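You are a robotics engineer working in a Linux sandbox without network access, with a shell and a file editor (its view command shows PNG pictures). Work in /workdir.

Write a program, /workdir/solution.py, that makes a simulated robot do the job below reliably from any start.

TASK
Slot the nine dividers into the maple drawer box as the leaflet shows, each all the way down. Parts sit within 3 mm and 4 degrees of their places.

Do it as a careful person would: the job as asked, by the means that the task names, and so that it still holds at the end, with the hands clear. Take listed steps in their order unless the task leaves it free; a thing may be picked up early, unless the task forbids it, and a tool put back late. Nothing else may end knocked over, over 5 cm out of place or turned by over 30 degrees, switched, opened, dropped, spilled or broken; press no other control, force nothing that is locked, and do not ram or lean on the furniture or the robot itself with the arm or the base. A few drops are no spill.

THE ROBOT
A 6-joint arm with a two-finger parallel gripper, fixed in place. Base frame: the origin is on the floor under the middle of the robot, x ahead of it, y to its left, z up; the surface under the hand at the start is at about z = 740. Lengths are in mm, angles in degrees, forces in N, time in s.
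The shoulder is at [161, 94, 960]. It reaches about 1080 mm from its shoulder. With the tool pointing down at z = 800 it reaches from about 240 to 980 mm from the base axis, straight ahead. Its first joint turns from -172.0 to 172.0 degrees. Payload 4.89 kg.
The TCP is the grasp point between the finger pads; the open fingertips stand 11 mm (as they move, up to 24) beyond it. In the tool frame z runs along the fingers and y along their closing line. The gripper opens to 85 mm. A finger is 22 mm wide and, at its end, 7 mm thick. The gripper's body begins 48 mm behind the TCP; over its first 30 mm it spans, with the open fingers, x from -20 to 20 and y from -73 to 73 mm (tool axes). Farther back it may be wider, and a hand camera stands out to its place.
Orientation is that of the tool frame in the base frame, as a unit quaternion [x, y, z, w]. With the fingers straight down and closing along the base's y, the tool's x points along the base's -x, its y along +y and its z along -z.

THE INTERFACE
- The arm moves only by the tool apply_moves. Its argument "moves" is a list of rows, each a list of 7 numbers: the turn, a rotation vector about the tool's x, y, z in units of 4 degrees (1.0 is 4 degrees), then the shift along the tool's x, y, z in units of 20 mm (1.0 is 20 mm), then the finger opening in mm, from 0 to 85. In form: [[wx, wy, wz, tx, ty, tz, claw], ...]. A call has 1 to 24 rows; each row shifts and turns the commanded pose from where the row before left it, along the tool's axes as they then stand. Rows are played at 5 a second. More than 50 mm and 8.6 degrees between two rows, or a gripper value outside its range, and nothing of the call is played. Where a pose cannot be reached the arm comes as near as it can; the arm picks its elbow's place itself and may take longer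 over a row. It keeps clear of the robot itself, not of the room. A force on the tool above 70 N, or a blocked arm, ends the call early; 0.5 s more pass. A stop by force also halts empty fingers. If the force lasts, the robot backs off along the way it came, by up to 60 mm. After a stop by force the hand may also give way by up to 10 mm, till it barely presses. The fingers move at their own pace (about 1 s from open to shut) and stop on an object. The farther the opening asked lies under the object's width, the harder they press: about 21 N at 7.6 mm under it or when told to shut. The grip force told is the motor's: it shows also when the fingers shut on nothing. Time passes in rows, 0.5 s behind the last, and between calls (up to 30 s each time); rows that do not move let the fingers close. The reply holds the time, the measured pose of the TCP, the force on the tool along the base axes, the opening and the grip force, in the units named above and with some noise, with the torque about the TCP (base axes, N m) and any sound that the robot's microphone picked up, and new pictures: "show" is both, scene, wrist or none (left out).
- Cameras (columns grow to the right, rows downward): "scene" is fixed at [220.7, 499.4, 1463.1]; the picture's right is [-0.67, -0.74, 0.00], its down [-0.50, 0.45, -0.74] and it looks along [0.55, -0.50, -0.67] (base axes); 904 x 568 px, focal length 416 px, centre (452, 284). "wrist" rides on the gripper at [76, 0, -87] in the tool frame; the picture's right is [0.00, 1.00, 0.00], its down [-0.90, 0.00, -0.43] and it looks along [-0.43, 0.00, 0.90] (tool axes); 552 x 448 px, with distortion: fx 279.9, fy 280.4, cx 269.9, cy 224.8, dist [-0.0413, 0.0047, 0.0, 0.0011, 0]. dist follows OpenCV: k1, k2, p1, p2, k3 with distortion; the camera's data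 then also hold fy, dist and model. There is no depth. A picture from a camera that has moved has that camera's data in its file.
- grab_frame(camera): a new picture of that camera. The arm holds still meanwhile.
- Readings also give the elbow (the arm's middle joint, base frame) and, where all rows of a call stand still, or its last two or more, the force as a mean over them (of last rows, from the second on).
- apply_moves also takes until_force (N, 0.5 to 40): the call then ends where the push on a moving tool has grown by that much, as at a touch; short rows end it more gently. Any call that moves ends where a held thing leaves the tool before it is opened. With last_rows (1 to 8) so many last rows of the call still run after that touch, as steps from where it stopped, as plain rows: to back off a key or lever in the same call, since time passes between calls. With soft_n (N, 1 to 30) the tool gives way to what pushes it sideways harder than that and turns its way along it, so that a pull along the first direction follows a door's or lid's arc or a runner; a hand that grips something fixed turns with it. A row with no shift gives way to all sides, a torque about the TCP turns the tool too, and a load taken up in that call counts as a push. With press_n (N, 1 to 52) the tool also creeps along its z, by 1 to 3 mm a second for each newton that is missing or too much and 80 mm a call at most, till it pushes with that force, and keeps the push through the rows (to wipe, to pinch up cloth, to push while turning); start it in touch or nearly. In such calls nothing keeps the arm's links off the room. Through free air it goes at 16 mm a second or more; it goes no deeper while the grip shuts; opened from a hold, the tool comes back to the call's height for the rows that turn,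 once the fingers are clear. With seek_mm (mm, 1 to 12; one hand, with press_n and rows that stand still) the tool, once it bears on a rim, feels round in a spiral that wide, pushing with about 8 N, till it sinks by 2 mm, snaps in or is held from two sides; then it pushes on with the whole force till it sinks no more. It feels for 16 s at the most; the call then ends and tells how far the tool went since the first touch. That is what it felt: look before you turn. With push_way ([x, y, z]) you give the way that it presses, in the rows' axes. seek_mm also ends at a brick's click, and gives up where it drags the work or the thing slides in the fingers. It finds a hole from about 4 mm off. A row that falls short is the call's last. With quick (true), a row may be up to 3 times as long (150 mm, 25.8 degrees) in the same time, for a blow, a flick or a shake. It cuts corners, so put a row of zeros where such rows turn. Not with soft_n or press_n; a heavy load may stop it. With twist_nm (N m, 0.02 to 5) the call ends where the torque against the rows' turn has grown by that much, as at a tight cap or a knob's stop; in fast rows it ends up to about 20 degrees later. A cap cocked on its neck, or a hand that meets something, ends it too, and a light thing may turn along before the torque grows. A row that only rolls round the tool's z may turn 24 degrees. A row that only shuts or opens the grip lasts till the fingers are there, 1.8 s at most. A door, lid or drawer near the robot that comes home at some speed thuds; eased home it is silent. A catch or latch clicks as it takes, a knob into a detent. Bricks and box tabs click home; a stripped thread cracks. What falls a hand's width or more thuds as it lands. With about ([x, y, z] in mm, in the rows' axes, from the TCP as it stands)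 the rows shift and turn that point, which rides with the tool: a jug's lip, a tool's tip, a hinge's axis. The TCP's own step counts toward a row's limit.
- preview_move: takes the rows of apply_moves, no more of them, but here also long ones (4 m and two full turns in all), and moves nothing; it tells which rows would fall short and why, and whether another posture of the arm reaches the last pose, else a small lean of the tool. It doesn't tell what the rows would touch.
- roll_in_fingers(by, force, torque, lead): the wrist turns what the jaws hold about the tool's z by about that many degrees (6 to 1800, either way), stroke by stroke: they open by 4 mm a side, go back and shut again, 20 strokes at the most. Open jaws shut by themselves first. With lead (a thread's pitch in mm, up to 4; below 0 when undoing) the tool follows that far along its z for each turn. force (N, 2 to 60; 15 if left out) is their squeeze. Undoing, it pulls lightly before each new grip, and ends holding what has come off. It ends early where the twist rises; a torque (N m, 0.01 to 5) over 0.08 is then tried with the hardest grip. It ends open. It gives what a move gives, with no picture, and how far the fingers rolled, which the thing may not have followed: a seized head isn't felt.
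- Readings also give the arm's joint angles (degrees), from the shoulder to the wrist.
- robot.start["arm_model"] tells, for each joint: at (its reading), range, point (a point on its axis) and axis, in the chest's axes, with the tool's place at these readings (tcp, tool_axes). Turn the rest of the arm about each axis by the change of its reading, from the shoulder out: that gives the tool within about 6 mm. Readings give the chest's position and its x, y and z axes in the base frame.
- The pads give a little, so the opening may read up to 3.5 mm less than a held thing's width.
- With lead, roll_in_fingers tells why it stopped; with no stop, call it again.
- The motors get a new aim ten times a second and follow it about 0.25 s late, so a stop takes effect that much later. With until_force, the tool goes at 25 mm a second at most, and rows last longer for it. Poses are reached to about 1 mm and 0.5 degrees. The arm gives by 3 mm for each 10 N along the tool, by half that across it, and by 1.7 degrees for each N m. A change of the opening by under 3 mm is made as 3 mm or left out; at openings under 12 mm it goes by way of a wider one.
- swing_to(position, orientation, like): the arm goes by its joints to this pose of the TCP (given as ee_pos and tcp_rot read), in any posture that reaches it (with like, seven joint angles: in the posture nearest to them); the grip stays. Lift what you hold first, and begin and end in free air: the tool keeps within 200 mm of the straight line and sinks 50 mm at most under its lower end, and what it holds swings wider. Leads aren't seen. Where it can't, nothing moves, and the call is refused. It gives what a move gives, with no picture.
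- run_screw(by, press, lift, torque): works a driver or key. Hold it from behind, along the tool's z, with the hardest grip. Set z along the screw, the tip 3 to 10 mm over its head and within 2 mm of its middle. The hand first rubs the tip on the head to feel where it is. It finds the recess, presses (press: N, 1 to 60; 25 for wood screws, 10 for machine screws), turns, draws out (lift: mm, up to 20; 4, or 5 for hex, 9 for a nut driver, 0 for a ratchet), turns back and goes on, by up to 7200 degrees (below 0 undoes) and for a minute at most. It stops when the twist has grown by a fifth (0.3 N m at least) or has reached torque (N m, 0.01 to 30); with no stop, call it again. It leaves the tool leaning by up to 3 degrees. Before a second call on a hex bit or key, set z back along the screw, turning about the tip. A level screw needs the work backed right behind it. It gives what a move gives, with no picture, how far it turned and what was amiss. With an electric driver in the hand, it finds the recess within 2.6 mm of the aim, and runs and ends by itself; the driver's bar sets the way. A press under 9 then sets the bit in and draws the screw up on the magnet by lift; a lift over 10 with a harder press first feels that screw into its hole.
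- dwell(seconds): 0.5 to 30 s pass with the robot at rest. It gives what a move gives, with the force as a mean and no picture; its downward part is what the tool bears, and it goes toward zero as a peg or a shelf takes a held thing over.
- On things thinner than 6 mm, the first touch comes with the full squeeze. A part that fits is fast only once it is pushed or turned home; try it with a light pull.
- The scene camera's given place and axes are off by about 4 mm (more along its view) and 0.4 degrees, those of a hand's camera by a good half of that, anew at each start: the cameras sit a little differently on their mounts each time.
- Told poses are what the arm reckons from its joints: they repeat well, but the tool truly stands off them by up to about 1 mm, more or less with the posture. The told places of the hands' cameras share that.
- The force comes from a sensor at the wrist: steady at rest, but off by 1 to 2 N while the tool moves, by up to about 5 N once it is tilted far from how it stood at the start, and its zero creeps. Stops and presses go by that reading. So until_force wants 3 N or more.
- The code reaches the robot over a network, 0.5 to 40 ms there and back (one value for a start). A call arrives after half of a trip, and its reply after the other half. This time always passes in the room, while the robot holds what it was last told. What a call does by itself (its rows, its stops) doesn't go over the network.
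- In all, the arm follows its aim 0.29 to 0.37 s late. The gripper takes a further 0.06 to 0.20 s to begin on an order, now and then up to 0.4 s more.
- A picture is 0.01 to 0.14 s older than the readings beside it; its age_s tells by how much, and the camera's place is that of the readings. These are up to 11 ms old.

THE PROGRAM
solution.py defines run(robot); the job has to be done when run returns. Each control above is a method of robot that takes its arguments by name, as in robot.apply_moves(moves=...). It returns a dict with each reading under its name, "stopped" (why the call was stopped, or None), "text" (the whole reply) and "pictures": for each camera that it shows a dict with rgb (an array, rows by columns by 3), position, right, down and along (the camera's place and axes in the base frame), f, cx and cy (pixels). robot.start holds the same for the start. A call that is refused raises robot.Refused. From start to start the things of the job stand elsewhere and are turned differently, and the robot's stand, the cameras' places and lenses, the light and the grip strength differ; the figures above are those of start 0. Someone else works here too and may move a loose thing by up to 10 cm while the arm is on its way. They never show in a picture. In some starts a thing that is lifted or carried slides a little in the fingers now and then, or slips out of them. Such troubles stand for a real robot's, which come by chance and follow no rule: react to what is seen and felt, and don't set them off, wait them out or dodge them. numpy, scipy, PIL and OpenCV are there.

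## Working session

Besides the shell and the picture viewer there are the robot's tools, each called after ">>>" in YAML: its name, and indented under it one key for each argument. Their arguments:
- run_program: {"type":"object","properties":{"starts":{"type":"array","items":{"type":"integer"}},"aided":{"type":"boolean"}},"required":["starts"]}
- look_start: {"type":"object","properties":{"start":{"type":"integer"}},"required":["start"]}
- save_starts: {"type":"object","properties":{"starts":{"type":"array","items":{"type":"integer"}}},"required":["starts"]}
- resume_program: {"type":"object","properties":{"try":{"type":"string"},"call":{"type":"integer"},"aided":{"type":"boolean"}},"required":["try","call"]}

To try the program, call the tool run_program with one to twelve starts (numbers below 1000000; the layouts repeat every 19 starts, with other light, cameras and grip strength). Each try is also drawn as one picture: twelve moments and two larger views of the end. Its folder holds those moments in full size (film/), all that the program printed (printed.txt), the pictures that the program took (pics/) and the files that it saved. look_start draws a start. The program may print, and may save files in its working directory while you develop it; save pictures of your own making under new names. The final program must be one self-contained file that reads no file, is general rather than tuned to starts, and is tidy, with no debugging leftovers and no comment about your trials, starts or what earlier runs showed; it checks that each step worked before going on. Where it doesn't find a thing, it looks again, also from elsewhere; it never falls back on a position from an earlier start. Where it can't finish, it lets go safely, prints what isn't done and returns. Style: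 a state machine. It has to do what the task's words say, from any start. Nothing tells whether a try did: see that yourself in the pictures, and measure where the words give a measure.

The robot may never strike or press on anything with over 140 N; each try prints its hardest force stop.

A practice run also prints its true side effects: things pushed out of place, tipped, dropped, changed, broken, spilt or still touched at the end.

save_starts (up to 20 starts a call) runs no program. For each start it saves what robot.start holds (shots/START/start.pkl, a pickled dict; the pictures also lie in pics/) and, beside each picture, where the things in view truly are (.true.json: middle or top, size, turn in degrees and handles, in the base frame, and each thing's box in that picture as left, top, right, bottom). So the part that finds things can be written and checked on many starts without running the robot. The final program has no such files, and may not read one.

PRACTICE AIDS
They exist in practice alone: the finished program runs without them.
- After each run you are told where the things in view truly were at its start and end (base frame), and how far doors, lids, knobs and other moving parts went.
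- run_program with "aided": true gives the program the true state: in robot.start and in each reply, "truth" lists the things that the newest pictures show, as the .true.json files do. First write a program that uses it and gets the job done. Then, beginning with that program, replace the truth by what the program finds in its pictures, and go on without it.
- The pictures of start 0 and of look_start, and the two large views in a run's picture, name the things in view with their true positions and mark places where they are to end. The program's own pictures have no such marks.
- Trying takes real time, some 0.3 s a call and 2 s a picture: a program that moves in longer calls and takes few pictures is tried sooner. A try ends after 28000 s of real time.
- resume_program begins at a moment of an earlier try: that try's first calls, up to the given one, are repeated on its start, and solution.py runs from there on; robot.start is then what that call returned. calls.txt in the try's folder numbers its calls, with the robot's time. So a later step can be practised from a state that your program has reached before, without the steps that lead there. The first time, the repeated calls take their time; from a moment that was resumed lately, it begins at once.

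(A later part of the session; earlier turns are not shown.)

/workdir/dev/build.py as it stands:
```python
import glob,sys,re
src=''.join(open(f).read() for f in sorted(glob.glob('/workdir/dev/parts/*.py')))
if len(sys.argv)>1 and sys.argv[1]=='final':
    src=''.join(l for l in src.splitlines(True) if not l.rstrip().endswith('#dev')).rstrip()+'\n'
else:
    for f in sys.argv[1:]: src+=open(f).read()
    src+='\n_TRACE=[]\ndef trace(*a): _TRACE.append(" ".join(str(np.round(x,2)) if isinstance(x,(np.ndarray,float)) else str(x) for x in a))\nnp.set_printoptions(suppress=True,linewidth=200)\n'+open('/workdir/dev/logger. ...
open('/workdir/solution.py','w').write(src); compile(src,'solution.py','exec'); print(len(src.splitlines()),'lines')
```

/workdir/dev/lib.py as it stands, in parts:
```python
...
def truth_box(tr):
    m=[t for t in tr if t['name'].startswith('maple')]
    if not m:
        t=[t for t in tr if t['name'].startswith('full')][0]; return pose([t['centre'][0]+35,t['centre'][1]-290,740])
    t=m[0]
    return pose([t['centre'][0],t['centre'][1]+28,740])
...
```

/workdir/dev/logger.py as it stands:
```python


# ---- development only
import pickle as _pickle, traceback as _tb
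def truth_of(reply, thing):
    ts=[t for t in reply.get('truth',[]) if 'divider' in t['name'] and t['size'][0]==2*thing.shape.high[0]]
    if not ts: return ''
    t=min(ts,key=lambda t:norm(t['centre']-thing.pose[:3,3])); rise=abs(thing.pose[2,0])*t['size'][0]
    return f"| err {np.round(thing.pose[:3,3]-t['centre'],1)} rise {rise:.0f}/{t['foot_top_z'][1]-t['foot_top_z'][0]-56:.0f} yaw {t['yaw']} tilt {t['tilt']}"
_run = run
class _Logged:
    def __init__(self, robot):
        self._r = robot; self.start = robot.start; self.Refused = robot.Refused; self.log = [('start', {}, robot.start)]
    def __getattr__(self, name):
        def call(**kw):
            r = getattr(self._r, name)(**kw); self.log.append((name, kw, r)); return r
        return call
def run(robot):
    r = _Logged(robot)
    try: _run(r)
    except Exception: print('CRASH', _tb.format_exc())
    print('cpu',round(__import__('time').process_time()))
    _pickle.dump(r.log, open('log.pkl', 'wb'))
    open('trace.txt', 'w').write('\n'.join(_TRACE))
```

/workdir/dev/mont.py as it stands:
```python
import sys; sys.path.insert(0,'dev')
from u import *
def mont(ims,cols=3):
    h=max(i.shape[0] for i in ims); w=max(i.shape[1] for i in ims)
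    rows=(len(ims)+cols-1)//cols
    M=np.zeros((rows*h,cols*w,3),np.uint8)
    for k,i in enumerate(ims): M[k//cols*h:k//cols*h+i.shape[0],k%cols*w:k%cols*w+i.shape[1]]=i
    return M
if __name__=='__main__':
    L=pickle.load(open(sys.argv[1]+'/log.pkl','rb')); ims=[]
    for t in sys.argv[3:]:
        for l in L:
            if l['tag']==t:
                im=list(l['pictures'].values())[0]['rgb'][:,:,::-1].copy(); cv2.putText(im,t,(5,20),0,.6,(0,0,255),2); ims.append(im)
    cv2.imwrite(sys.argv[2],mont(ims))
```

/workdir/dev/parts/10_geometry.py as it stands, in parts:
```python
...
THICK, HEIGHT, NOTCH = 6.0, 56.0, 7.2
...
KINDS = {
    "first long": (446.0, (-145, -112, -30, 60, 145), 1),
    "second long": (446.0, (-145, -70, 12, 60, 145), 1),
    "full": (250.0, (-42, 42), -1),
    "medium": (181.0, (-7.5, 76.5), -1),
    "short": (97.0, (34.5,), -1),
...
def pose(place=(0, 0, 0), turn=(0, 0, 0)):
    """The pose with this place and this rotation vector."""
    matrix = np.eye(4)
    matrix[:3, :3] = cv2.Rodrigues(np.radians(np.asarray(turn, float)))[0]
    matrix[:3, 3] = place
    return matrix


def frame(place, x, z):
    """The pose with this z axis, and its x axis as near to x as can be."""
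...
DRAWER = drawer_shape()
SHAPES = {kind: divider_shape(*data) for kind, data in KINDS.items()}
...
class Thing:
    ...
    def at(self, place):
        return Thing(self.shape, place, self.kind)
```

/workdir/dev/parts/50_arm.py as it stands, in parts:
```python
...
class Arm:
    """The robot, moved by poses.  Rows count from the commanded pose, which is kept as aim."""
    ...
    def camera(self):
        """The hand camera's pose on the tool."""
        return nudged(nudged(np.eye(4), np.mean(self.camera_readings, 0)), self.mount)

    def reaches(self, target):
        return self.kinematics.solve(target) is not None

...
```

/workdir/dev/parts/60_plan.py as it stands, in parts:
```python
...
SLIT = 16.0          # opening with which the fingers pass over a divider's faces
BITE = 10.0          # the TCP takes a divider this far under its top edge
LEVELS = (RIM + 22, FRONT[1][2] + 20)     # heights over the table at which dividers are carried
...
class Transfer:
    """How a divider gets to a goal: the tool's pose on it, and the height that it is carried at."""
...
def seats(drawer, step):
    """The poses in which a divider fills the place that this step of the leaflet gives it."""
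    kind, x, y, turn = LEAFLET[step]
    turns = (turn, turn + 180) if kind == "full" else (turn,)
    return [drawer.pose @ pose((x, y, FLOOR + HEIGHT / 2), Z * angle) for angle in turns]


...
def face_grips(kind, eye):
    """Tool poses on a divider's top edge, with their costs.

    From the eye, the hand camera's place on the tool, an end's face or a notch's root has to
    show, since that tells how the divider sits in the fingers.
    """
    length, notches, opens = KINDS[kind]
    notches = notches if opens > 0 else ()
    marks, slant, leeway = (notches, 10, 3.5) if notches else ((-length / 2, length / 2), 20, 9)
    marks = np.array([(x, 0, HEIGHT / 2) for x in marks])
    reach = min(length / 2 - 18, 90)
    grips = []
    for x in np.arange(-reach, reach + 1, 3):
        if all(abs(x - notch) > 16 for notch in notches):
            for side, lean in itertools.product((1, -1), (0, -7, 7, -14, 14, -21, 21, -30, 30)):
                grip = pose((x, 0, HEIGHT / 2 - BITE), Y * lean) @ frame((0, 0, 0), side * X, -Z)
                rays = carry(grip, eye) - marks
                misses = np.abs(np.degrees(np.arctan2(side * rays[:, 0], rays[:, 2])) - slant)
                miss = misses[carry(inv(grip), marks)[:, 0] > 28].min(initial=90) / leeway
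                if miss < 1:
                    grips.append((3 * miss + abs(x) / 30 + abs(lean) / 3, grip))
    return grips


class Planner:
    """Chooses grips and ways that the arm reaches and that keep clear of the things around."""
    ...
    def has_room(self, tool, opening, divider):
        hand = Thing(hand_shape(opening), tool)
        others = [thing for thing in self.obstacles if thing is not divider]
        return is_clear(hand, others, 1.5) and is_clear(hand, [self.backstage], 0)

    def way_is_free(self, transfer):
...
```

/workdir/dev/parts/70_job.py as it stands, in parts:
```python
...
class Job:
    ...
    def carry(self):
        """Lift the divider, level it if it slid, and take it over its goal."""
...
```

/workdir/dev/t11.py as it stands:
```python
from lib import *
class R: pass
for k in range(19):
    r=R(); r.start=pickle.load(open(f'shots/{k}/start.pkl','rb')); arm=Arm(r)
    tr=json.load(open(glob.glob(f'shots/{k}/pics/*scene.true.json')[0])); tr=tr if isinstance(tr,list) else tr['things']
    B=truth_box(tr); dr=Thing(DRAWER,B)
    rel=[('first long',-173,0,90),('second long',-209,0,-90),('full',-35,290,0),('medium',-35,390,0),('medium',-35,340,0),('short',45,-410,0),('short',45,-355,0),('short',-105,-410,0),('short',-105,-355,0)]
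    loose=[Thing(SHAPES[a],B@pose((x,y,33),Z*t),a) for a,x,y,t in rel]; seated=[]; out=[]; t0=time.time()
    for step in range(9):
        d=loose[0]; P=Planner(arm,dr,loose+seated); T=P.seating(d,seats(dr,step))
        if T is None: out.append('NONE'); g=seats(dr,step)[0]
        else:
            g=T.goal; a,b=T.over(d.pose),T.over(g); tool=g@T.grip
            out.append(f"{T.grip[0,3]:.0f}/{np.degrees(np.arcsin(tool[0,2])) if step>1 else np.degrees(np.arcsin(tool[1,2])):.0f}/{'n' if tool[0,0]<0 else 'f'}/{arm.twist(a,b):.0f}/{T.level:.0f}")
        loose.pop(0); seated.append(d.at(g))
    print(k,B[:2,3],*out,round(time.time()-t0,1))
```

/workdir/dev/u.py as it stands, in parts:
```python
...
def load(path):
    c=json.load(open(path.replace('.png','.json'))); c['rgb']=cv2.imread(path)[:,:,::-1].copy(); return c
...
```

View /workdir/start0/pics/000_scene.png

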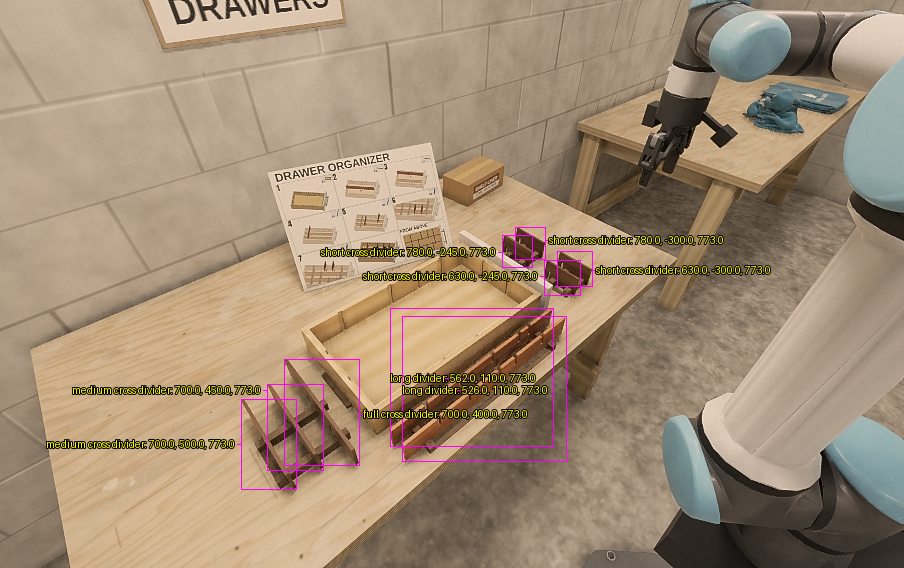

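```bash
cd /workdir && cat > dev/t18.py <<'EOF'
from lib import *
class R: pass
for k,step0 in ((17,5),(18,4)):
    r=R(); r.start=pickle.load(open(f'shots/{k}/start.pkl','rb')); arm=Arm(r)
    tr=json.load(open(glob.glob(f'shots/{k}/pics/*scene.true.json')[0])); tr=tr if isinstance(tr,list) else tr['things']
    B=truth_box(tr); dr=Thing(DRAWER,B)
    rel=[('first long',-173,0,90),('second long',-209,0,-90),('full',-35,290,0),('medium',-35,390,0),('medium',-35,340,0),('short',45,-410,0),('short',45,-355,0),('short',-105,-410,0),('short',-105,-355,0)]
    loose=[Thing(SHAPES[a],B@pose((x,y,33),Z*t),a) for a,x,y,t in rel]; seated=[]
    for step in range(step0):
        seated.append(loose.pop(0).at(seats(dr,step)[0]))
    d=loose[0]; P=Planner(arm,dr,loose+seated); goal=seats(dr,step0)[0]
    print(k,B[:2,3],arm.kinematics.points[0])
    length=KINDS[d.kind][0]
    for side in (1,-1):
      for lean in (0,-7,7,-14,14,-21,21,-30,30):
        row=''
        for x in np.arange(-(length//2-18),length//2-17,6):
            grip = pose((x, 0, HEIGHT / 2 - BITE), Y * lean) @ frame((0, 0, 0), side * X, -Z)
            ends = d.pose @ grip, goal @ grip
            c='.'
            if not arm.reaches(ends[0]): c='a'
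            elif not arm.reaches(ends[1]): c='b'
            elif not P.has_room(ends[0],SLIT,d): c='c'
            elif not P.has_room(ends[1],SLIT,d): c='d'
            elif not any(P.way_is_free(Transfer(d,grip,goal,l)) for l in LEVELS): c='w'
            marks=np.array([(s*length/2,0,28) for s in (-1,1)]); rays=carry(grip,arm.camera[:3,3])-marks
            sl=np.degrees(np.arctan2(side*rays[:,0],rays[:,2]))[carry(inv(grip),marks)[:,0]>28]
            row+=f'{c}{sl[0] if len(sl) else 99:<4.0f}'
        print(side,f'{lean:4}',row)
EOF
python3 dev/t18.py
```

```text
17 [885.  60.] [ 60.1   -0.12 960.  ]
1    0 b-2  b3   a7   a11  a16  a20  a24  a27  a31  a99  a99  
1   -7 b-9  b-5  b-1  b3   b7   b11  b15  a18  a22  a99  a99  
1    7 a6   a11  a16  a21  a25  a29  a33  a36  a40  a99  a99  
1  -14 b-15 b-12 b-8  b-5  b-1  b3   b6   b10  b13  b99  b99  
1   14 a16  a22  a27  a31  a36  a40  a43  a46  a99  a99  a99  
1  -21 b-21 b-18 b-15 b-12 b-8  b-5  b-2  b2   b5   b99  b99  
1   21 a28  a34  a39  a43  a47  a51  a54  a56  a99  a99  a99  
1  -30 b-28 b-26 b-23 b-20 b-17 b-14 b-11 b-8  b-5  b99  b99  
1   30 a48  a53  a57  a61  a63  a66  a68  a99  a99  a99  a99  
-1    0 w99  w99  a31  a27  a24  a20  a16  a11  a7   a3   a-2  
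-1   -7 .99  .99  .40  .36  w33  w29  w25  a21  a16  a11  a6   
-1    7 a99  a99  a22  a18  a15  a11  a7   a3   a-1  a-5  a-9  
-1  -14 d99  d99  .99  .46  .43  .40  .36  .31  d27  d22  d16  
-1   14 a99  a99  a13  a10  a6   a3   a-1  a-5  a-8  a-12 a-15 
-1  -21 d99  d99  .99  .56  .54  .51  .47  d43  d39  d34  d28  
-1   21 a99  a99  a5   a2   a-2  a-5  a-8  a-12 a-15 a-18 a-21 
-1  -30 d99  d99  d99  .99  .68  .66  .63  d61  d57  d53  d48  
-1   30 a99  a99  a-5  a-8  a-11 a-14 a-17 a-20 a-23 a-26 a-28 
18 [885. 160.] [ 60.    0.2 960.1]
1    0 b-48 b-46 b-44 w-42 w-39 .-37 .-34 w-30 w-27 d-23 a-19 a-15 a-11 a-7  a-2  a2   a7   a11  a15  a19  a23  a27  a30  a99  a99  
1   -7 b-49 b-47 b-45 b-43 b-41 b-39 b-36 b-33 d-30 d-27 d-24 d-21 d-17 d-13 w-9  a-6  a-2  a2   a6   a10  a14  a18  a21  a99  a99  
1    7 .-49 .-47 w-44 w-41 a-38 a-35 a-31 a-28 a-23 a-19 a-14 a-9  a-4  a1   a6   a11  a16  a20  a25  a29  a33  a36  a39  a99  a99  
1  -14 b-50 b-48 b-47 b-45 b-43 b-41 b-39 b-36 b-34 b-31 b-29 b-26 b-23 d-19 w-16 .-12 .-9  w-5  w-2  a2   a6   a10  a13  a99  a99  
1   14 a-50 a-48 a-45 a-42 a-38 a-34 a-30 a-25 a-20 a-14 a-8  a-2  a4   a10  a16  a21  a26  a31  a35  a39  a43  a46  a99  a99  a99  
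1  -21 b-51 b-50 b-49 b-47 b-45 b-44 b-42 b-40 b-37 b-35 b-33 b-30 b-28 b-25 b-22 b-19 b-16 b-12 w-9  w-5  w-2  d2   d5   a99  a99  
1   21 a-54 a-51 a-48 a-44 a-40 a-35 a-29 a-23 a-16 a-9  a-1  a7   a14  a21  a28  a33  a38  a43  a47  a50  a53  a56  a99  a99  a99  
1  -30 b-54 b-53 b-51 b-50 b-49 b-47 b-45 b-44 b-42 b-40 b-38 b-36 b-34 b-31 b-29 b-26 b-23 b-21 b-18 b-15 b-11 b-8  b-5  b99  b99  
1   30 a-63 a-60 a-56 a-52 a-47 a-40 a-32 a-23 a-11 a1   a13  a24  a33  a41  a48  a53  a57  a60  a63  a65  a67  a99  a99  a99  a99  
-1    0 b99  b99  b30  b27  b23  b19  b15  b11  b7   b2   a-2  a-7  a-11 a-15 a-19 a-23 a-27 a-30 a-34 a-37 a-39 a-42 a-44 a-46 a-48 
-1   -7 b99  b99  b39  b36  b33  b29  b25  b20  b16  b11  b6   b1   b-4  b-9  b-14 a-19 a-23 a-28 a-31 a-35 a-38 a-41 a-44 a-47 a-49 
-1    7 b99  b99  b21  b18  a14  a10  a6   a2   a-2  a-6  a-9  a-13 a-17 a-21 a-24 a-27 a-30 a-33 a-36 a-39 a-41 a-43 a-45 a-47 a-49 
-1  -14 b99  b99  b99  b46  b43  b39  b35  b31  b26  b21  b16  b10  b4   b-2  b-8  b-14 b-20 b-25 b-30 a-34 a-38 a-42 a-45 a-48 a-50 
-1   14 a99  a99  a13  a10  a6   a2   a-2  a-5  a-9  a-12 a-16 a-19 a-23 a-26 a-29 a-31 a-34 a-36 a-39 a-41 a-43 a-45 a-47 a-48 a-50 
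-1  -21 b99  b99  b99  b56  b53  b50  b47  b43  b38  b33  b28  b21  b14  b7   b-1  b-9  b-16 b-23 b-29 b-35 b-40 b-44 b-48 a-51 a-54 
-1   21 a99  a99  a5   a2   a-2  a-5  a-9  a-12 a-16 a-19 a-22 a-25 a-28 a-30 a-33 a-35 a-37 a-40 a-42 a-44 a-45 a-47 a-49 a-50 a-51 
-1  -30 b99  b99  b99  b99  b67  b65  b63  b60  b57  b53  b48  b41  b33  b24  b13  b1   b-11 b-23 b-32 b-40 b-47 b-52 b-56 b-60 b-63 
-1   30 a99  a99  a-5  a-8  a-11 a-15 a-18 a-21 a-23 a-26 a-29 a-31 a-34 a-36 a-38 a-40 a-42 a-44 a-45 a-47 a-49 a-50 a-51 a-53 a-54 
```

```bash
cd /workdir && python3 - <<'EOF'
p='dev/parts/60_plan.py'
s=open(p).read()
old=s[s.index("                misses = np.abs(np.degrees(np.arctan2"):s.index("    return grips")]
new='''                misses = np.abs(np.degrees(np.arctan2(side * rays[:, 0], rays[:, 2])) - slant)
                shown = np.abs(carry(inv(grip), marks)[:, 0] - 60) < 32
                if shown.any():
                    miss = misses[shown].min() / leeway
                    grips.append((3 * miss * max(miss, 1) + abs(x) / 30 + abs(lean) / 3, grip))
'''
s=s.replace(old,new)
open(p,'w').write(s)
EOF
python3 dev/t11.py | tail -12; python3 dev/build.py
```

```text
7 [785. 110.] -3/0/f/0/118 -9/0/n/180/118 -78/0/n/0/94 -42/0/n/0/94 42/0/n/-180/94 -0/0/n/0/118 -0/0/n/0/118 -0/0/n/180/118 -0/0/n/180/118 0.9
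8 [885. 110.] -3/0/f/0/118 -9/0/n/180/118 -78/0/n/0/94 -42/0/n/0/94 -42/0/f/-180/94 12/7/n/0/118 -4/0/n/0/118 8/0/n/180/118 2/0/n/180/118 1.2
9 [785. 160.] -3/0/f/0/118 -6/0/n/180/118 -78/0/n/0/94 -42/0/n/0/94 42/0/n/-180/94 -0/0/n/0/118 -0/0/n/0/118 -0/0/n/180/118 -0/0/n/180/118 0.9
10 [685. 110.] -3/0/f/0/118 -9/0/n/180/118 -78/0/n/0/94 -42/0/n/0/94 42/0/n/-180/94 -0/0/n/0/118 -0/0/n/0/118 -0/0/n/180/118 -0/0/n/180/118 0.9
11 [685. 110.] -3/0/f/0/118 -9/0/n/180/118 -78/0/n/0/94 -42/0/n/0/94 42/0/n/-180/94 -0/0/n/0/118 -0/0/n/0/118 -0/0/n/180/118 -0/0/n/180/118 0.9
12 [735. 160.] -3/0/f/0/118 -9/0/n/180/118 -78/0/n/0/94 -42/0/n/0/94 42/0/n/-180/94 -0/0/n/0/118 -0/0/n/0/118 -0/0/n/180/118 -0/0/n/180/118 0.9
13 [685. 110.] 0/0/f/0/118 -9/0/n/180/118 -78/0/n/0/94 -42/0/n/0/94 44/0/n/-180/94 -0/0/n/0/118 -0/0/n/0/118 2/0/n/180/118 2/0/n/180/118 0.9
14 [735.  60.] -3/0/f/0/118 -9/0/n/180/118 -78/0/n/0/94 -42/0/n/0/94 44/0/n/-180/94 -0/0/n/0/118 -0/0/n/0/118 2/0/n/180/118 2/0/n/180/118 0.9
15 [785.  60.] -3/0/f/0/118 -9/0/n/180/118 -78/0/n/0/94 -42/0/n/0/94 42/0/n/-180/94 -0/0/n/0/118 -0/0/n/0/118 -0/0/n/180/118 -0/0/n/180/118 0.9
16 [685. 110.] -3/0/f/0/118 -9/0/n/180/118 -78/0/n/0/94 -42/0/n/0/94 42/0/n/-180/94 -0/0/n/0/118 -0/0/n/0/118 -0/0/n/180/118 -0/0/n/180/118 0.9
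17 [885.  60.] -3/0/f/0/118 -6/0/n/180/118 -78/0/n/0/94 -42/0/n/0/94 -42/0/f/-180/94 12/14/n/0/118 12/7/n/0/118 6/0/n/180/118 2/0/n/180/118 1.6
18 [885. 160.] -3/0/f/0/118 -9/0/n/180/118 -78/0/n/0/94 -36/7/n/0/94 50/-21/n/-180/94 -4/0/n/0/118 -0/0/n/0/118 -12/7/n/180/118 6/0/n/180/118 2.3
1313 lines
```

>>> run_program:
  starts: [0,5,6,9,12,13,17,18]
  aided: true

```text
start 0: the program ran to its end; ended at 379 s after 138 calls; force stops 0; side effects: none; picture: runs/013_start0/film.png
truly, at the start (base frame, mm): long divider middle [562.0, 110.0, 773.0], turned -90.0 degrees; long divider middle [526.0, 110.0, 773.0], turned 90.0 degrees; full cross divider middle [700.0, 400.0, 773.0], turned 0.0 degrees; medium cross divider middle [700.0, 450.0, 773.0], turned 0.0 degrees; medium cross divider middle [700.0, 500.0, 773.0], turned 0.0 degrees; short cross divider middle [630.0, -245.0, 773.0], turned 0.0 degrees; short cross divider middle [630.0, -300.0, 773.0], turned 0.0 degrees; short cross divider middle [780.0, -245.0, 773.0], turned 0.0 degrees; short cross divider middle [780.0, -300.0, 773.0], turned 0.0 degrees
truly, at the end (base frame, mm): long divider middle [693.0, 110.0, 780.0], turned -90.0 degrees; long divider middle [776.0, 110.0, 780.0], turned -90.0 degrees; full cross divider middle [735.0, 255.0, 780.0], turned 0.0 degrees; medium cross divider middle [769.0, -34.0, 780.0], turned -180.0 degrees; medium cross divider middle [700.0, 170.0, 780.0], turned 0.0 degrees; short cross divider middle [811.0, 40.0, 780.0], turned -180.0 degrees; short cross divider middle [811.0, 123.0, 780.0], turned -180.0 degrees; short cross divider middle [659.0, -3.0, 780.0], turned 0.0 degrees; short cross divider middle [658.0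, 80.0, 780.0], turned 0.0 degrees; maple drawer box middle [735.0, 82.0, 789.0], turned -90.0 degrees; leaflet middle [1076.0, 32.0, 873.0], turned -107.0 degrees
SNAG 1 36.0
SNAG 8 54.6
All nine dividers are seated.
cpu 38

start 5: the program ran to its end; ended at 302 s after 103 calls; force stops 0; side effects: none; picture: runs/013_start5/film.png
truly, at the start (base frame, mm): long divider middle [612.0, 110.0, 773.0], turned -90.0 degrees; long divider middle [576.0, 110.0, 773.0], turned 90.0 degrees; full cross divider middle [750.0, 400.0, 773.0], turned 0.0 degrees; medium cross divider middle [750.0, 450.0, 773.0], turned 0.0 degrees; medium cross divider middle [750.0, 500.0, 773.0], turned 0.0 degrees; short cross divider middle [680.0, -245.0, 773.0], turned 0.0 degrees; short cross divider middle [680.0, -300.0, 773.0], turned 0.0 degrees; short cross divider middle [830.0, -245.0, 773.0], turned 0.0 degrees; short cross divider middle [830.0, -300.0, 773.0], turned 0.0 degrees
truly, at the end (base frame, mm): long divider middle [827.0, 109.0, 780.0], turned 90.0 degrees; long divider middle [576.0, 109.0, 773.0], turned 90.0 degrees; full cross divider middle [750.0, 400.0, 773.0], turned 0.0 degrees; medium cross divider middle [750.0, 450.0, 773.0], turned 0.0 degrees; medium cross divider middle [750.0, 500.0, 773.0], turned 0.0 degrees; short cross divider middle [680.0, -245.0, 773.0], turned 0.0 degrees; short cross divider middle [680.0, -300.0, 773.0], turned 0.0 degrees; short cross divider middle [830.0, -245.0, 773.0], turned 0.0 degrees; short cross divider middle [830.0, -300.0, 773.0], turned 0.0 degrees; maple drawer box middle [785.0, 82.0, 789.0], turned -90.0 degrees
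SNAG 0 28.9
SNAG 1 57.4
SNAG 1 34.4
SNAG 1 27.6
SNAG 1 49.9
SNAG 1 56.3
SNAG 1 56.1
SNAG 1 55.9
Not done. These dividers are not seated: second long, full, medium, medium, short, short, short, short
cpu 50

start 6: the program ran to its end; ended at 351 s after 128 calls; force stops 0; side effects: none; picture: runs/013_start6/film.png
truly, at the start (base frame, mm): long divider middle [612.0, 110.0, 773.0], turned -90.0 degrees; long divider middle [576.0, 110.0, 773.0], turned 90.0 degrees; full cross divider middle [750.0, 400.0, 773.0], turned 0.0 degrees; medium cross divider middle [750.0, 450.0, 773.0], turned 0.0 degrees; medium cross divider middle [750.0, 500.0, 773.0], turned 0.0 degrees; short cross divider middle [680.0, -245.0, 773.0], turned 0.0 degrees; short cross divider middle [680.0, -300.0, 773.0], turned 0.0 degrees; short cross divider middle [830.0, -245.0, 773.0], turned 0.0 degrees; short cross divider middle [830.0, -300.0, 773.0], turned 0.0 degrees
truly, at the end (base frame, mm): long divider middle [744.0, 110.0, 780.0], turned -90.0 degrees; long divider middle [827.0, 110.0, 780.0], turned -90.0 degrees; full cross divider middle [785.0, 255.0, 780.0], turned 0.0 degrees; medium cross divider middle [820.0, -35.0, 780.0], turned -180.0 degrees; medium cross divider middle [750.0, 170.0, 780.0], turned 0.0 degrees; short cross divider middle [862.0, 40.0, 780.0], turned 180.0 degrees; short cross divider middle [861.0, 122.0, 780.0], turned 180.0 degrees; short cross divider middle [708.0, -2.0, 780.0], turned 0.0 degrees; short cross divider middle [709.0, 80.0, 780.0], turned 0.0 degrees; maple drawer box middle [785.0, 82.0, 789.0], turned -90.0 degrees; leaflet middle [1108.0, 81.0, 873.0], turned -86.0 degrees
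All nine dividers are seated.
cpu 34

start 9: the program ran to its end; ended at 361 s after 129 calls; force stops 0; side effects: none; picture: runs/013_start9/film.png
truly, at the start (base frame, mm): long divider middle [612.0, 160.0, 773.0], turned -90.0 degrees; long divider middle [552.0, 142.0, 768.0], turned 90.0 degrees; full cross divider middle [750.0, 450.0, 773.0], turned 0.0 degrees; medium cross divider middle [750.0, 500.0, 773.0], turned 0.0 degrees; medium cross divider middle [750.0, 550.0, 773.0], turned 0.0 degrees; short cross divider middle [680.0, -195.0, 773.0], turned 0.0 degrees; short cross divider middle [680.0, -250.0, 773.0], turned 0.0 degrees; short cross divider middle [830.0, -195.0, 773.0], turned 0.0 degrees; short cross divider middle [830.0, -250.0, 773.0], turned 0.0 degrees
truly, at the end (base frame, mm): long divider middle [743.0, 160.0, 780.0], turned -90.0 degrees; long divider middle [827.0, 160.0, 780.0], turned -90.0 degrees; full cross divider middle [786.0, 305.0, 780.0], turned 0.0 degrees; medium cross divider middle [820.0, 15.0, 780.0], turned -180.0 degrees; medium cross divider middle [751.0, 220.0, 780.0], turned 0.0 degrees; short cross divider middle [862.0, 89.0, 780.0], turned 180.0 degrees; short cross divider middle [862.0, 171.0, 780.0], turned 180.0 degrees; short cross divider middle [709.0, 48.0, 780.0], turned 0.0 degrees; short cross divider middle [709.0, 129.0, 780.0], turned 0.0 degrees; maple drawer box middle [785.0, 132.0, 789.0], turned -90.0 degrees; leaflet middle [1107.0, 41.0, 873.0], turned -103.0 degrees
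All nine dividers are seated.
cpu 33

start 12: the program ran to its end; ended at 438 s after 157 calls; force stops 0; side effects: none; picture: runs/013_start12/film.png
truly, at the start (base frame, mm): long divider middle [562.0, 160.0, 773.0], turned -90.0 degrees; long divider middle [526.0, 160.0, 773.0], turned 90.0 degrees; full cross divider middle [700.0, 450.0, 773.0], turned 0.0 degrees; medium cross divider middle [700.0, 500.0, 773.0], turned 0.0 degrees; medium cross divider middle [700.0, 550.0, 773.0], turned 0.0 degrees; short cross divider middle [630.0, -195.0, 773.0], turned 0.0 degrees; short cross divider middle [630.0, -250.0, 773.0], turned 0.0 degrees; short cross divider middle [780.0, -195.0, 773.0], turned 0.0 degrees; short cross divider middle [780.0, -250.0, 773.0], turned 0.0 degrees; maple drawer box middle [735.0, 132.0, 789.0], turned -90.0 degrees
truly, at the end (base frame, mm): long divider middle [693.0, 160.0, 780.0], turned -90.0 degrees; long divider middle [777.0, 160.0, 780.0], turned -90.0 degrees; full cross divider middle [735.0, 305.0, 780.0], turned 0.0 degrees; medium cross divider middle [769.0, 15.0, 780.0], turned 180.0 degrees; medium cross divider middle [701.0, 220.0, 780.0], turned 0.0 degrees; short cross divider middle [812.0, 89.0, 780.0], turned -180.0 degrees; short cross divider middle [811.0, 172.0, 780.0], turned 180.0 degrees; short cross divider middle [659.0, 48.0, 780.0], turned 0.0 degrees; short cross divider middle [659.0, 129.0, 780.0], turned 0.0 degrees; maple drawer box middle [735.0, 132.0, 789.0], turned -90.0 degrees
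LOST 1 101.4 [-209.    9.  165.] None 0.0
SNAG 1 36.9
All nine dividers are seated.
cpu 52

start 13: the program ran to its end; ended at 127 s after 41 calls; force stops 0; side effects: none; picture: runs/013_start13/film.png
truly, at the start (base frame, mm): long divider middle [512.0, 110.0, 773.0], turned -90.0 degrees; long divider middle [476.0, 110.0, 773.0], turned 90.0 degrees; full cross divider middle [650.0, 400.0, 773.0], turned 0.0 degrees; medium cross divider middle [650.0, 450.0, 773.0], turned 0.0 degrees; medium cross divider middle [650.0, 500.0, 773.0], turned 0.0 degrees; short cross divider middle [580.0, -245.0, 773.0], turned 0.0 degrees; short cross divider middle [580.0, -300.0, 773.0], turned 0.0 degrees; short cross divider middle [730.0, -245.0, 773.0], turned 0.0 degrees; short cross divider middle [730.0, -300.0, 773.0], turned 0.0 degrees; maple drawer box middle [685.0, 82.0, 789.0], turned -90.0 degrees
truly, at the end (base frame, mm): long divider middle [513.0, 112.0, 773.0], turned -90.0 degrees; long divider middle [476.0, 110.0, 773.0], turned 90.0 degrees; full cross divider middle [650.0, 400.0, 773.0], turned 0.0 degrees; medium cross divider middle [650.0, 450.0, 773.0], turned 0.0 degrees; medium cross divider middle [650.0, 500.0, 773.0], turned 0.0 degrees; short cross divider middle [580.0, -245.0, 773.0], turned 0.0 degrees; short cross divider middle [580.0, -300.0, 773.0], turned 0.0 degrees; short cross divider middle [730.0, -245.0, 773.0], turned 0.0 degrees; short cross divider middle [730.0, -300.0, 773.0], turned 0.0 degrees; maple drawer box middle [685.0, 82.0, 789.0], turned -90.0 degrees; leaflet middle [1043.0, 78.0, 873.0], turned -93.0 degrees
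LOST 0 75.1 [-173.    0.  165.] None 0.0
Not done. These dividers are not seated: first long, second long, full, medium, medium, short, short, short, short
cpu 32

start 17: the program ran to its end; ended at 284 s after 95 calls; force stops 0; side effects: none; picture: runs/013_start17/film.png
truly, at the start (base frame, mm): long divider middle [712.0, 60.0, 773.0], turned -90.0 degrees; long divider middle [676.0, 60.0, 773.0], turned 90.0 degrees; full cross divider middle [850.0, 350.0, 773.0], turned 0.0 degrees; medium cross divider middle [850.0, 400.0, 773.0], turned 0.0 degrees; medium cross divider middle [850.0, 450.0, 773.0], turned 0.0 degrees; short cross divider middle [780.0, -295.0, 773.0], turned 0.0 degrees; short cross divider middle [780.0, -350.0, 773.0], turned 0.0 degrees; short cross divider middle [930.0, -295.0, 773.0], turned 0.0 degrees; short cross divider middle [930.0, -350.0, 773.0], turned 0.0 degrees
truly, at the end (base frame, mm): long divider middle [843.0, 61.0, 780.0], turned -90.0 degrees; long divider middle [927.0, 60.0, 780.0], turned -90.0 degrees; full cross divider middle [886.0, 205.0, 780.0], turned 0.0 degrees; medium cross divider middle [1056.0, 380.0, 743.0], turned 35.0 degrees; medium cross divider middle [851.0, 121.0, 780.0], turned 0.0 degrees; short cross divider middle [780.0, -295.0, 773.0], turned 0.0 degrees; short cross divider middle [780.0, -350.0, 773.0], turned 0.0 degrees; short cross divider middle [930.0, -295.0, 773.0], turned 0.0 degrees; short cross divider middle [930.0, -350.0, 773.0], turned 0.0 degrees; maple drawer box middle [885.0, 32.0, 789.0], turned -90.0 degrees; leaflet middle [1224.0, -73.0, 873.0], turned -79.0 degrees
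Not done. These dividers are not seated: medium, short, short, short, short
cpu 45

start 18: the program ran to its end; ended at 215 s after 79 calls; force stops 0; side effects: none; picture: runs/013_start18/film.png
truly, at the start (base frame, mm): long divider middle [712.0, 160.0, 773.0], turned -90.0 degrees; long divider middle [676.0, 160.0, 773.0], turned 90.0 degrees; full cross divider middle [850.0, 450.0, 773.0], turned 0.0 degrees; medium cross divider middle [850.0, 500.0, 773.0], turned 0.0 degrees; medium cross divider middle [850.0, 550.0, 773.0], turned 0.0 degrees; short cross divider middle [780.0, -195.0, 773.0], turned 0.0 degrees; short cross divider middle [780.0, -250.0, 773.0], turned 0.0 degrees; short cross divider middle [930.0, -195.0, 773.0], turned 0.0 degrees; short cross divider middle [930.0, -250.0, 773.0], turned 0.0 degrees; maple drawer box middle [885.0, 132.0, 789.0], turned -90.0 degrees
truly, at the end (base frame, mm): long divider middle [844.0, 161.0, 780.0], turned -90.0 degrees; long divider middle [928.0, 160.0, 780.0], turned -90.0 degrees; full cross divider middle [885.0, 306.0, 780.0], turned 0.0 degrees; medium cross divider middle [848.0, 500.0, 773.0], turned 0.0 degrees; medium cross divider middle [851.0, 221.0, 780.0], turned 0.0 degrees; short cross divider middle [780.0, -195.0, 773.0], turned 0.0 degrees; short cross divider middle [780.0, -250.0, 773.0], turned 0.0 degrees; short cross divider middle [930.0, -195.0, 773.0], turned 0.0 degrees; short cross divider middle [930.0, -250.0, 773.0], turned 0.0 degrees; maple drawer box middle [885.0, 132.0, 789.0], turned -90.0 degrees
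LOST 4 196.8 [ 15. 340. 144.] None 6.1
The robot refused a move: row 1 steps farther than a row can; nothing moved
Not done. These dividers are not seated: medium, short, short, short, short
cpu 33
```

```bash
cd /workdir && head -60 runs/013_start5/trace.txt | cut -c1-220
```

```text
== SURVEY 0 0.0
drawer [784.48 109.2  739.55  -0.     0.   179.93] [ 1.3   2.03 -6.39 -0.13 -0.1  -0.02] []
   first long [172.99  -0.11  33.67  -0.25   0.35 -89.97] 1.408323
   medium [  35.07 -339.9    33.34    0.05   -0.51  179.99] 3.4820771
   short [-44.94 410.34  33.45  -0.13  -3.14 179.92] 1.2922268
   short [104.89 409.77  33.89  -0.14  -1.02 179.94] 1.6694825
   second long [208.86  -0.04  33.31   0.14   0.03  90.04] 3.7284522
   medium [  35.08 -390.3    33.21    0.15   -0.58 -179.96] 3.522396
   full [  35.01 -289.67   33.31   -0.07   -1.44  179.97] 0.44
   short [ -44.78  354.95   33.71   -0.05    1.37 -179.94] 1.8460867
   short [ 104.99  355.04   33.63    0.31    1.07 -179.86] 1.7140647
== PLAN 0 49.5
== LOCATE 0 49.5
locate [ 0.44 -0.23 -0.    0.02 -0.02 -0.04] 0.93 0.82 [ -3.   0.  18. 180.   0.   0.]
== GRASP 0 66.9
grasp 6.1 [ 1.47  1.01 -0.4 ] [-0.17  0.11  0.02 -0.04  0.13 -0.15]
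== CARRY 0 73.3
carried None [611.5 106.8 904.4] []
held [ 0.   -0.19 -0.12  0.01  0.04 -0.01] 1.25 6.1 | err [-0.8 -0.   0.3] rise 1/0 yaw -90.0 tilt 0
carried None [826.7 112.4 904. ] []
held [-0.1  -0.03 -0.49  0.01  0.04  0.  ] 1.26 6.1 | err [-0.9 -0.3 -0.8] rise 1/1 yaw 90.0 tilt 0
== ALIGN 0 84.3
held [-0.02  0.01 -0.15  0.01  0.01 -0.  ] 1.27 6.1 | err [-0.9 -0.3 -0.9] rise 1/1 yaw 90.0 tilt 0
drawer [ 0.    1.88  1.1  -0.05  0.01 -0.01] 0.74
misses [-2.81  0.08 41.14 -2.81 -0.94 41.7 ]
held [-0.    0.02  0.08  0.01 -0.01  0.  ] 1.28 6.1 | err [-0.8 -0.3 -0.7] rise 1/2 yaw 90.0 tilt 0
drawer [ 0.06  2.11  1.3  -0.04  0.01  0.  ] 0.7
misses [-0.09  0.11 -0.78 -0.09 -0.9  -0.14]
== INSERT 0 87.3
in 28.87 [1.1 0.4 0.1] stopped in row 7: the force on the tool 
held [ 0.27  0.12 -1.58  0.01 -8.77 -0.02] 1.06 6.1 | err [-0.5 -0.4 -3.1] rise 69/57 yaw 90.0 tilt 7
== ALIGN 0 94.1
held [ 0.   -0.05  0.03 -0.04  0.01  0.03] 1.13 6.1 | err [-0.6 -0.4 -3.1] rise 69/57 yaw 90.0 tilt 7
drawer [-0.06  1.88  1.38 -0.05  0.01 -0.02] 0.72
misses [  8.16   0.27 -24.01   2.84  -0.44  44.67]
held [-0.05 -0.03 -0.04 -0.04  0.01  0.  ] 1.2 6.1 | err [-0.5 -0.1 -3.2] rise 3/15 yaw 90.0 tilt 2
drawer [ 0.01  1.76  1.58 -0.04  0.   -0.  ] 0.73
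misses [-0.37  0.65  1.64 -0.38 -0.27 -1.59]
== INSERT 0 96.7
in -2.7 [ 1.52  0.21 -0.23] None
== RELEASE 0 102.2
released [ 0.05 -0.18 -0.05  0.15  0.02  0.02] [0.9  0.81]
== PLAN 1 105.4
== LOCATE 1 105.4
locate [-0.4   0.01  0.14 -0.04 -0.01 -0.07] 0.83 0.78 [ -9.   0.  18.  -0. 180.   0.]
== GRASP 1 114.1
grasp 6.1 [ 0.81  0.8  -0.2 ] [-0.81 -0.01  0.09 -0.    0.16 -0.1 ]
== CARRY 1 120.6
carried None [575.2 118.4 903.7] []
held [ 0.03 -0.06 -0.03  0.04  0.02 -0.05] 1.14 6.1 | err [-0.2 -0.  -0.1] rise 0/0 yaw 90.0 tilt 0
carried None [742.5 117.5 903.5] []
held [ 0.1   0.06 -0.4   0.02 -0.02 -0.01] 1.27 6.1 | err [-0.8  0.  -0.9] rise 1/1 yaw 90.0 tilt 0
== ALIGN 1 125.3
held [ 0.02  0.   -0.14  0.02  0.   -0.  ] 1.27 6.1 | err [-0.8  0.  -1.1] rise 1/1 yaw 90.0 tilt 0
drawer [-0.33 -1.77 -0.78  0.06 -0.01 -0.03] 0.73
misses [-1.82 -0.07 41.21 -1.83 -0.91 41.25]
held [ 0.03  0.04 -2.84 -0.05  0.07  0.  ] 1.14 6.1 | err [-0.6  0.2 -0.9] rise 0/1 yaw 90.0 tilt 0
drawer [-0.21 -2.05 -0.55  0.04 -0.   -0.03] 0.64
misses [-0.14  0.18 -2.73 -0.15 -0.52 -3.1 ]
held [ 0.   -0.01 -0.1  -0.02  0.03  0.01] 1.13 6.1 | err [-0.7  0.1 -0.4] rise 0/1 yaw 90.0 tilt 0
```

```bash
cd /workdir && cat runs/013_start13/trace.txt | cut -c1-220; echo; tail -42 runs/013_start17/trace.txt | cut -c1-220; echo; tail -18 runs/013_start18/trace.txt | cut -c1-220
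```

```text
== SURVEY 0 0.0
drawer [685.36 109.79 739.08   0.     0.     0.04] [ 1.27 -0.04  3.68  0.2   0.12 -0.06] []
   full [-34.99 289.96  33.38   0.21   0.6  179.94] 3.7164485
   first long [-173.06    0.07   33.67   -0.04    0.09   90.  ] 3.6503496
   second long [-208.7     0.06   33.46    0.08   -0.21  -89.98] 3.6559103
   short [  45.01 -410.88   33.25   -1.6     0.05    0.01] 1.7112743
   short [-105.05 -410.22   33.6    -0.44   -0.     -0.17] 1.6882138
   medium [-34.93 391.03  32.69   1.9   -0.01  -0.08] 3.470633
   short [  44.87 -355.26   33.17    0.11    0.07    0.02] 1.8348053
   short [-104.86 -355.68   33.36   -0.9     0.09    0.08] 1.7216737
   medium [-35.08 340.39  33.42   0.6    0.12  -0.08] 3.3827238
== PLAN 0 47.5
== LOCATE 0 47.5
locate [ 0.22 -0.12  0.1   0.02  0.01 -0.  ] 0.88 0.73 [  0.   0.  18. 180.  -0.   0.]
== GRASP 0 65.9
grasp 6.0 [0.19 0.26 0.07] [ 0.11 -0.03 -0.05  0.03 -0.15  0.2 ]
== CARRY 0 72.6
carried stopped in row 6: the held thing left the tool; the commanded pose is now the measured one [512.4 110.1 904.4] []
held [ 0.75  0.72 -4.77 -0.03 10.23 -0.1 ] 0.56 0.0 | err [ -0.8  -1.2 109.1] rise 80/0 yaw -90.0 tilt 0
== SURVEY 0 77.1
drawer [685.38 109.94 739.28   0.01   0.     0.04] [ 1.3  -0.11  3.53  0.18  0.12 -0.06] []
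   second long [-208.97    0.07   33.67   -0.19    0.04  -90.03] 3.6954648
   full [-35.02 290.05  33.49   0.23   0.59 179.93] 3.72792
   short [  44.91 -410.68   32.96   -0.85    0.25   -0.1 ] 1.7804114
   short [-105.28 -410.37   33.22   -0.49   -0.24   -0.05] 1.7455695
   first long [-172.56    2.1    33.81    0.05    0.2    89.98] 3.2713144
   medium [-35.01 391.22  32.75   2.48  -0.01  -0.09] 3.4286294
   short [  44.98 -355.39   32.99    0.04    0.04   -0.02] 1.8408921
   short [-105.08 -355.49   33.2    -0.25    0.08    0.18] 1.8135635
   medium [-35.17 340.43  33.61   0.53   0.08  -0.01] 3.3925424
== PLAN 0 127.2
== GIVE_UP 0 127.2

== GRASP 3 159.2
grasp 6.0 [-0.03  0.07  0.47] [ 0.83  0.04  0.08 -0.07 -0.29  0.22]
== CARRY 3 165.4
carried None [806.7 448.2 880.3] []
held [-0.87  0.07 -0.84 -0.23  0.87  0.02] 0.97 6.0 | err [-1.  -0.8 -0.8] rise 3/0 yaw 0.0 tilt 0
carried None [807.3 118.2 880.1] []
held [ 0.82 -0.01  0.3   0.09 -0.79 -0.06] 1.22 6.0 | err [-1.1 -0.7 -0.8] rise 2/2 yaw 0.0 tilt 1
== ALIGN 3 170.7
held [-0.   -0.03  0.02  0.02 -0.   -0.02] 1.23 6.0 | err [-1.1 -0.7 -0.8] rise 2/2 yaw 0.0 tilt 1
drawer [-0.35 -0.16 -0.03 -0.   -0.    0.01] 0.98
misses [ 1.12 -0.34 17.81  1.11 -0.33 19.48]
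held [ 0.   -0.02  0.17  0.01  0.07 -0.01] 1.07 6.0 | err [-0.7 -0.9 -0.6] rise 0/1 yaw 0.0 tilt 0
drawer [-0.5   0.1  -0.15 -0.01 -0.02  0.02] 0.96
misses [0.47 0.13 0.08 0.47 0.06 0.17]
== INSERT 3 173.1
in 0.42 [-1.53 -0.32  5.88] stopped in row 13: the force on the tool
== RELEASE 3 179.2
released [ 0.37 -0.12  0.76  0.02 -0.04 -0.19] [0.67 0.41]
== PLAN 4 182.3
== LOCATE 4 182.3
locate [ 0.05  0.2   0.02 -0.3  -0.01  0.11] 0.91 0.79 [ -42.5    0.    18.     0.  -180.    -0. ]
== GRASP 4 185.4
grasp 6.0 [-0.15  0.26  0.18] [-0.42 -0.5   0.49  0.04 -0.2  -0.33]
== CARRY 4 191.6
carried None [807.7 398.  879.6] []
held [-0.47 -0.73 -0.37 -0.36  0.6   0.15] 1.01 6.0 | err [-0.9 -2.1 -0.3] rise 2/0 yaw 0.0 tilt 0
carried None [947.2 -43.5 879.7] []
held [ 0.37  0.11  0.75  0.15 -0.66 -0.  ] 1.17 6.0 | err [ 0.4 -1.1 -0.1] rise 2/1 yaw 164.0 tilt 1
== ALIGN 4 201.0
held [-0.    0.03  0.01  0.03 -0.01  0.01] 1.18 6.0 | err [ 0.4 -1.2 -0. ] rise 2/1 yaw 164.0 tilt 1
drawer [-0.06  0.61  0.29  0.01 -0.02 -0.01] 0.96
misses [ 16.71 -29.65  18.37   9.51 -80.15  20.59]
held [ -1.19   1.06 -18.33  -0.08  14.04   0.24] 0.32 16.3 | err [-13.5  11.6  -8.7] rise 42/21 yaw -162.0 tilt 7
== SURVEY 4 235.5
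drawer [884.15  58.94 739.9    0.     0.    -0.32] [-1.64  1.14 -0.08 -0.21  0.04 -0.16] []
   medium [169.8  319.5    2.72 -86.12 -27.12  27.73] 0.12
   short [  46.11 -410.73   33.2    -0.34    0.08   -0.05] 0.68427145
   short [-104.1  -356.23   33.56   -0.52    0.1     0.2 ] 1.7200692
   short [  45.86 -355.83   33.23   -0.38    0.07    0.25] 1.8134148
   short [-103.81 -410.94   33.89   -0.23    0.02    0.16] 1.5734944
== PLAN 4 283.7
== GIVE_UP 4 283.7

drawer [-0.42 -0.24 -0.09 -0.01 -0.01  0.01] 0.99
misses [ 0.03 -0.34  0.34  0.03 -0.34 -0.58]
== INSERT 3 168.1
in 0.35 [-0.24 -0.81  7.26] stopped in row 13: the force on the tool
== RELEASE 3 173.7
released [ 0.17  0.36  0.39 -0.04 -0.03 -0.03] [0.74 0.47]
== PLAN 4 176.9
== LOCATE 4 176.9
locate [ 0.36  0.24 -0.   -0.    0.   -0.05] 0.87 0.49 [  50.5    -0.     18.   -176.99   -0.    -32.8 ]
== GRASP 4 187.1
grasp 6.1 [-0.05 -1.11 -0.09] [-0.01  0.16 -0.32  0.02 -0.15 -0.37]
== CARRY 4 193.3
carried None [901.2 499.5 880.2] []
held [ 1.39 -0.11 -4.92  0.02 -3.12  0.01] 0.76 6.1 | err [ 2.6  0.2 -5.9] rise 10/0 yaw 0.0 tilt 0
carried None [899.7 499.4 882.7] []
held [ 0.01  0.    0.04  0.   -0.    0.  ] 0.61 6.1 | err [ 2.2 -0.1 -6.1] rise 1/9 yaw 0.0 tilt 3
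== SURVEY 4 208.1
== GIVE_UP 4 213.2
```

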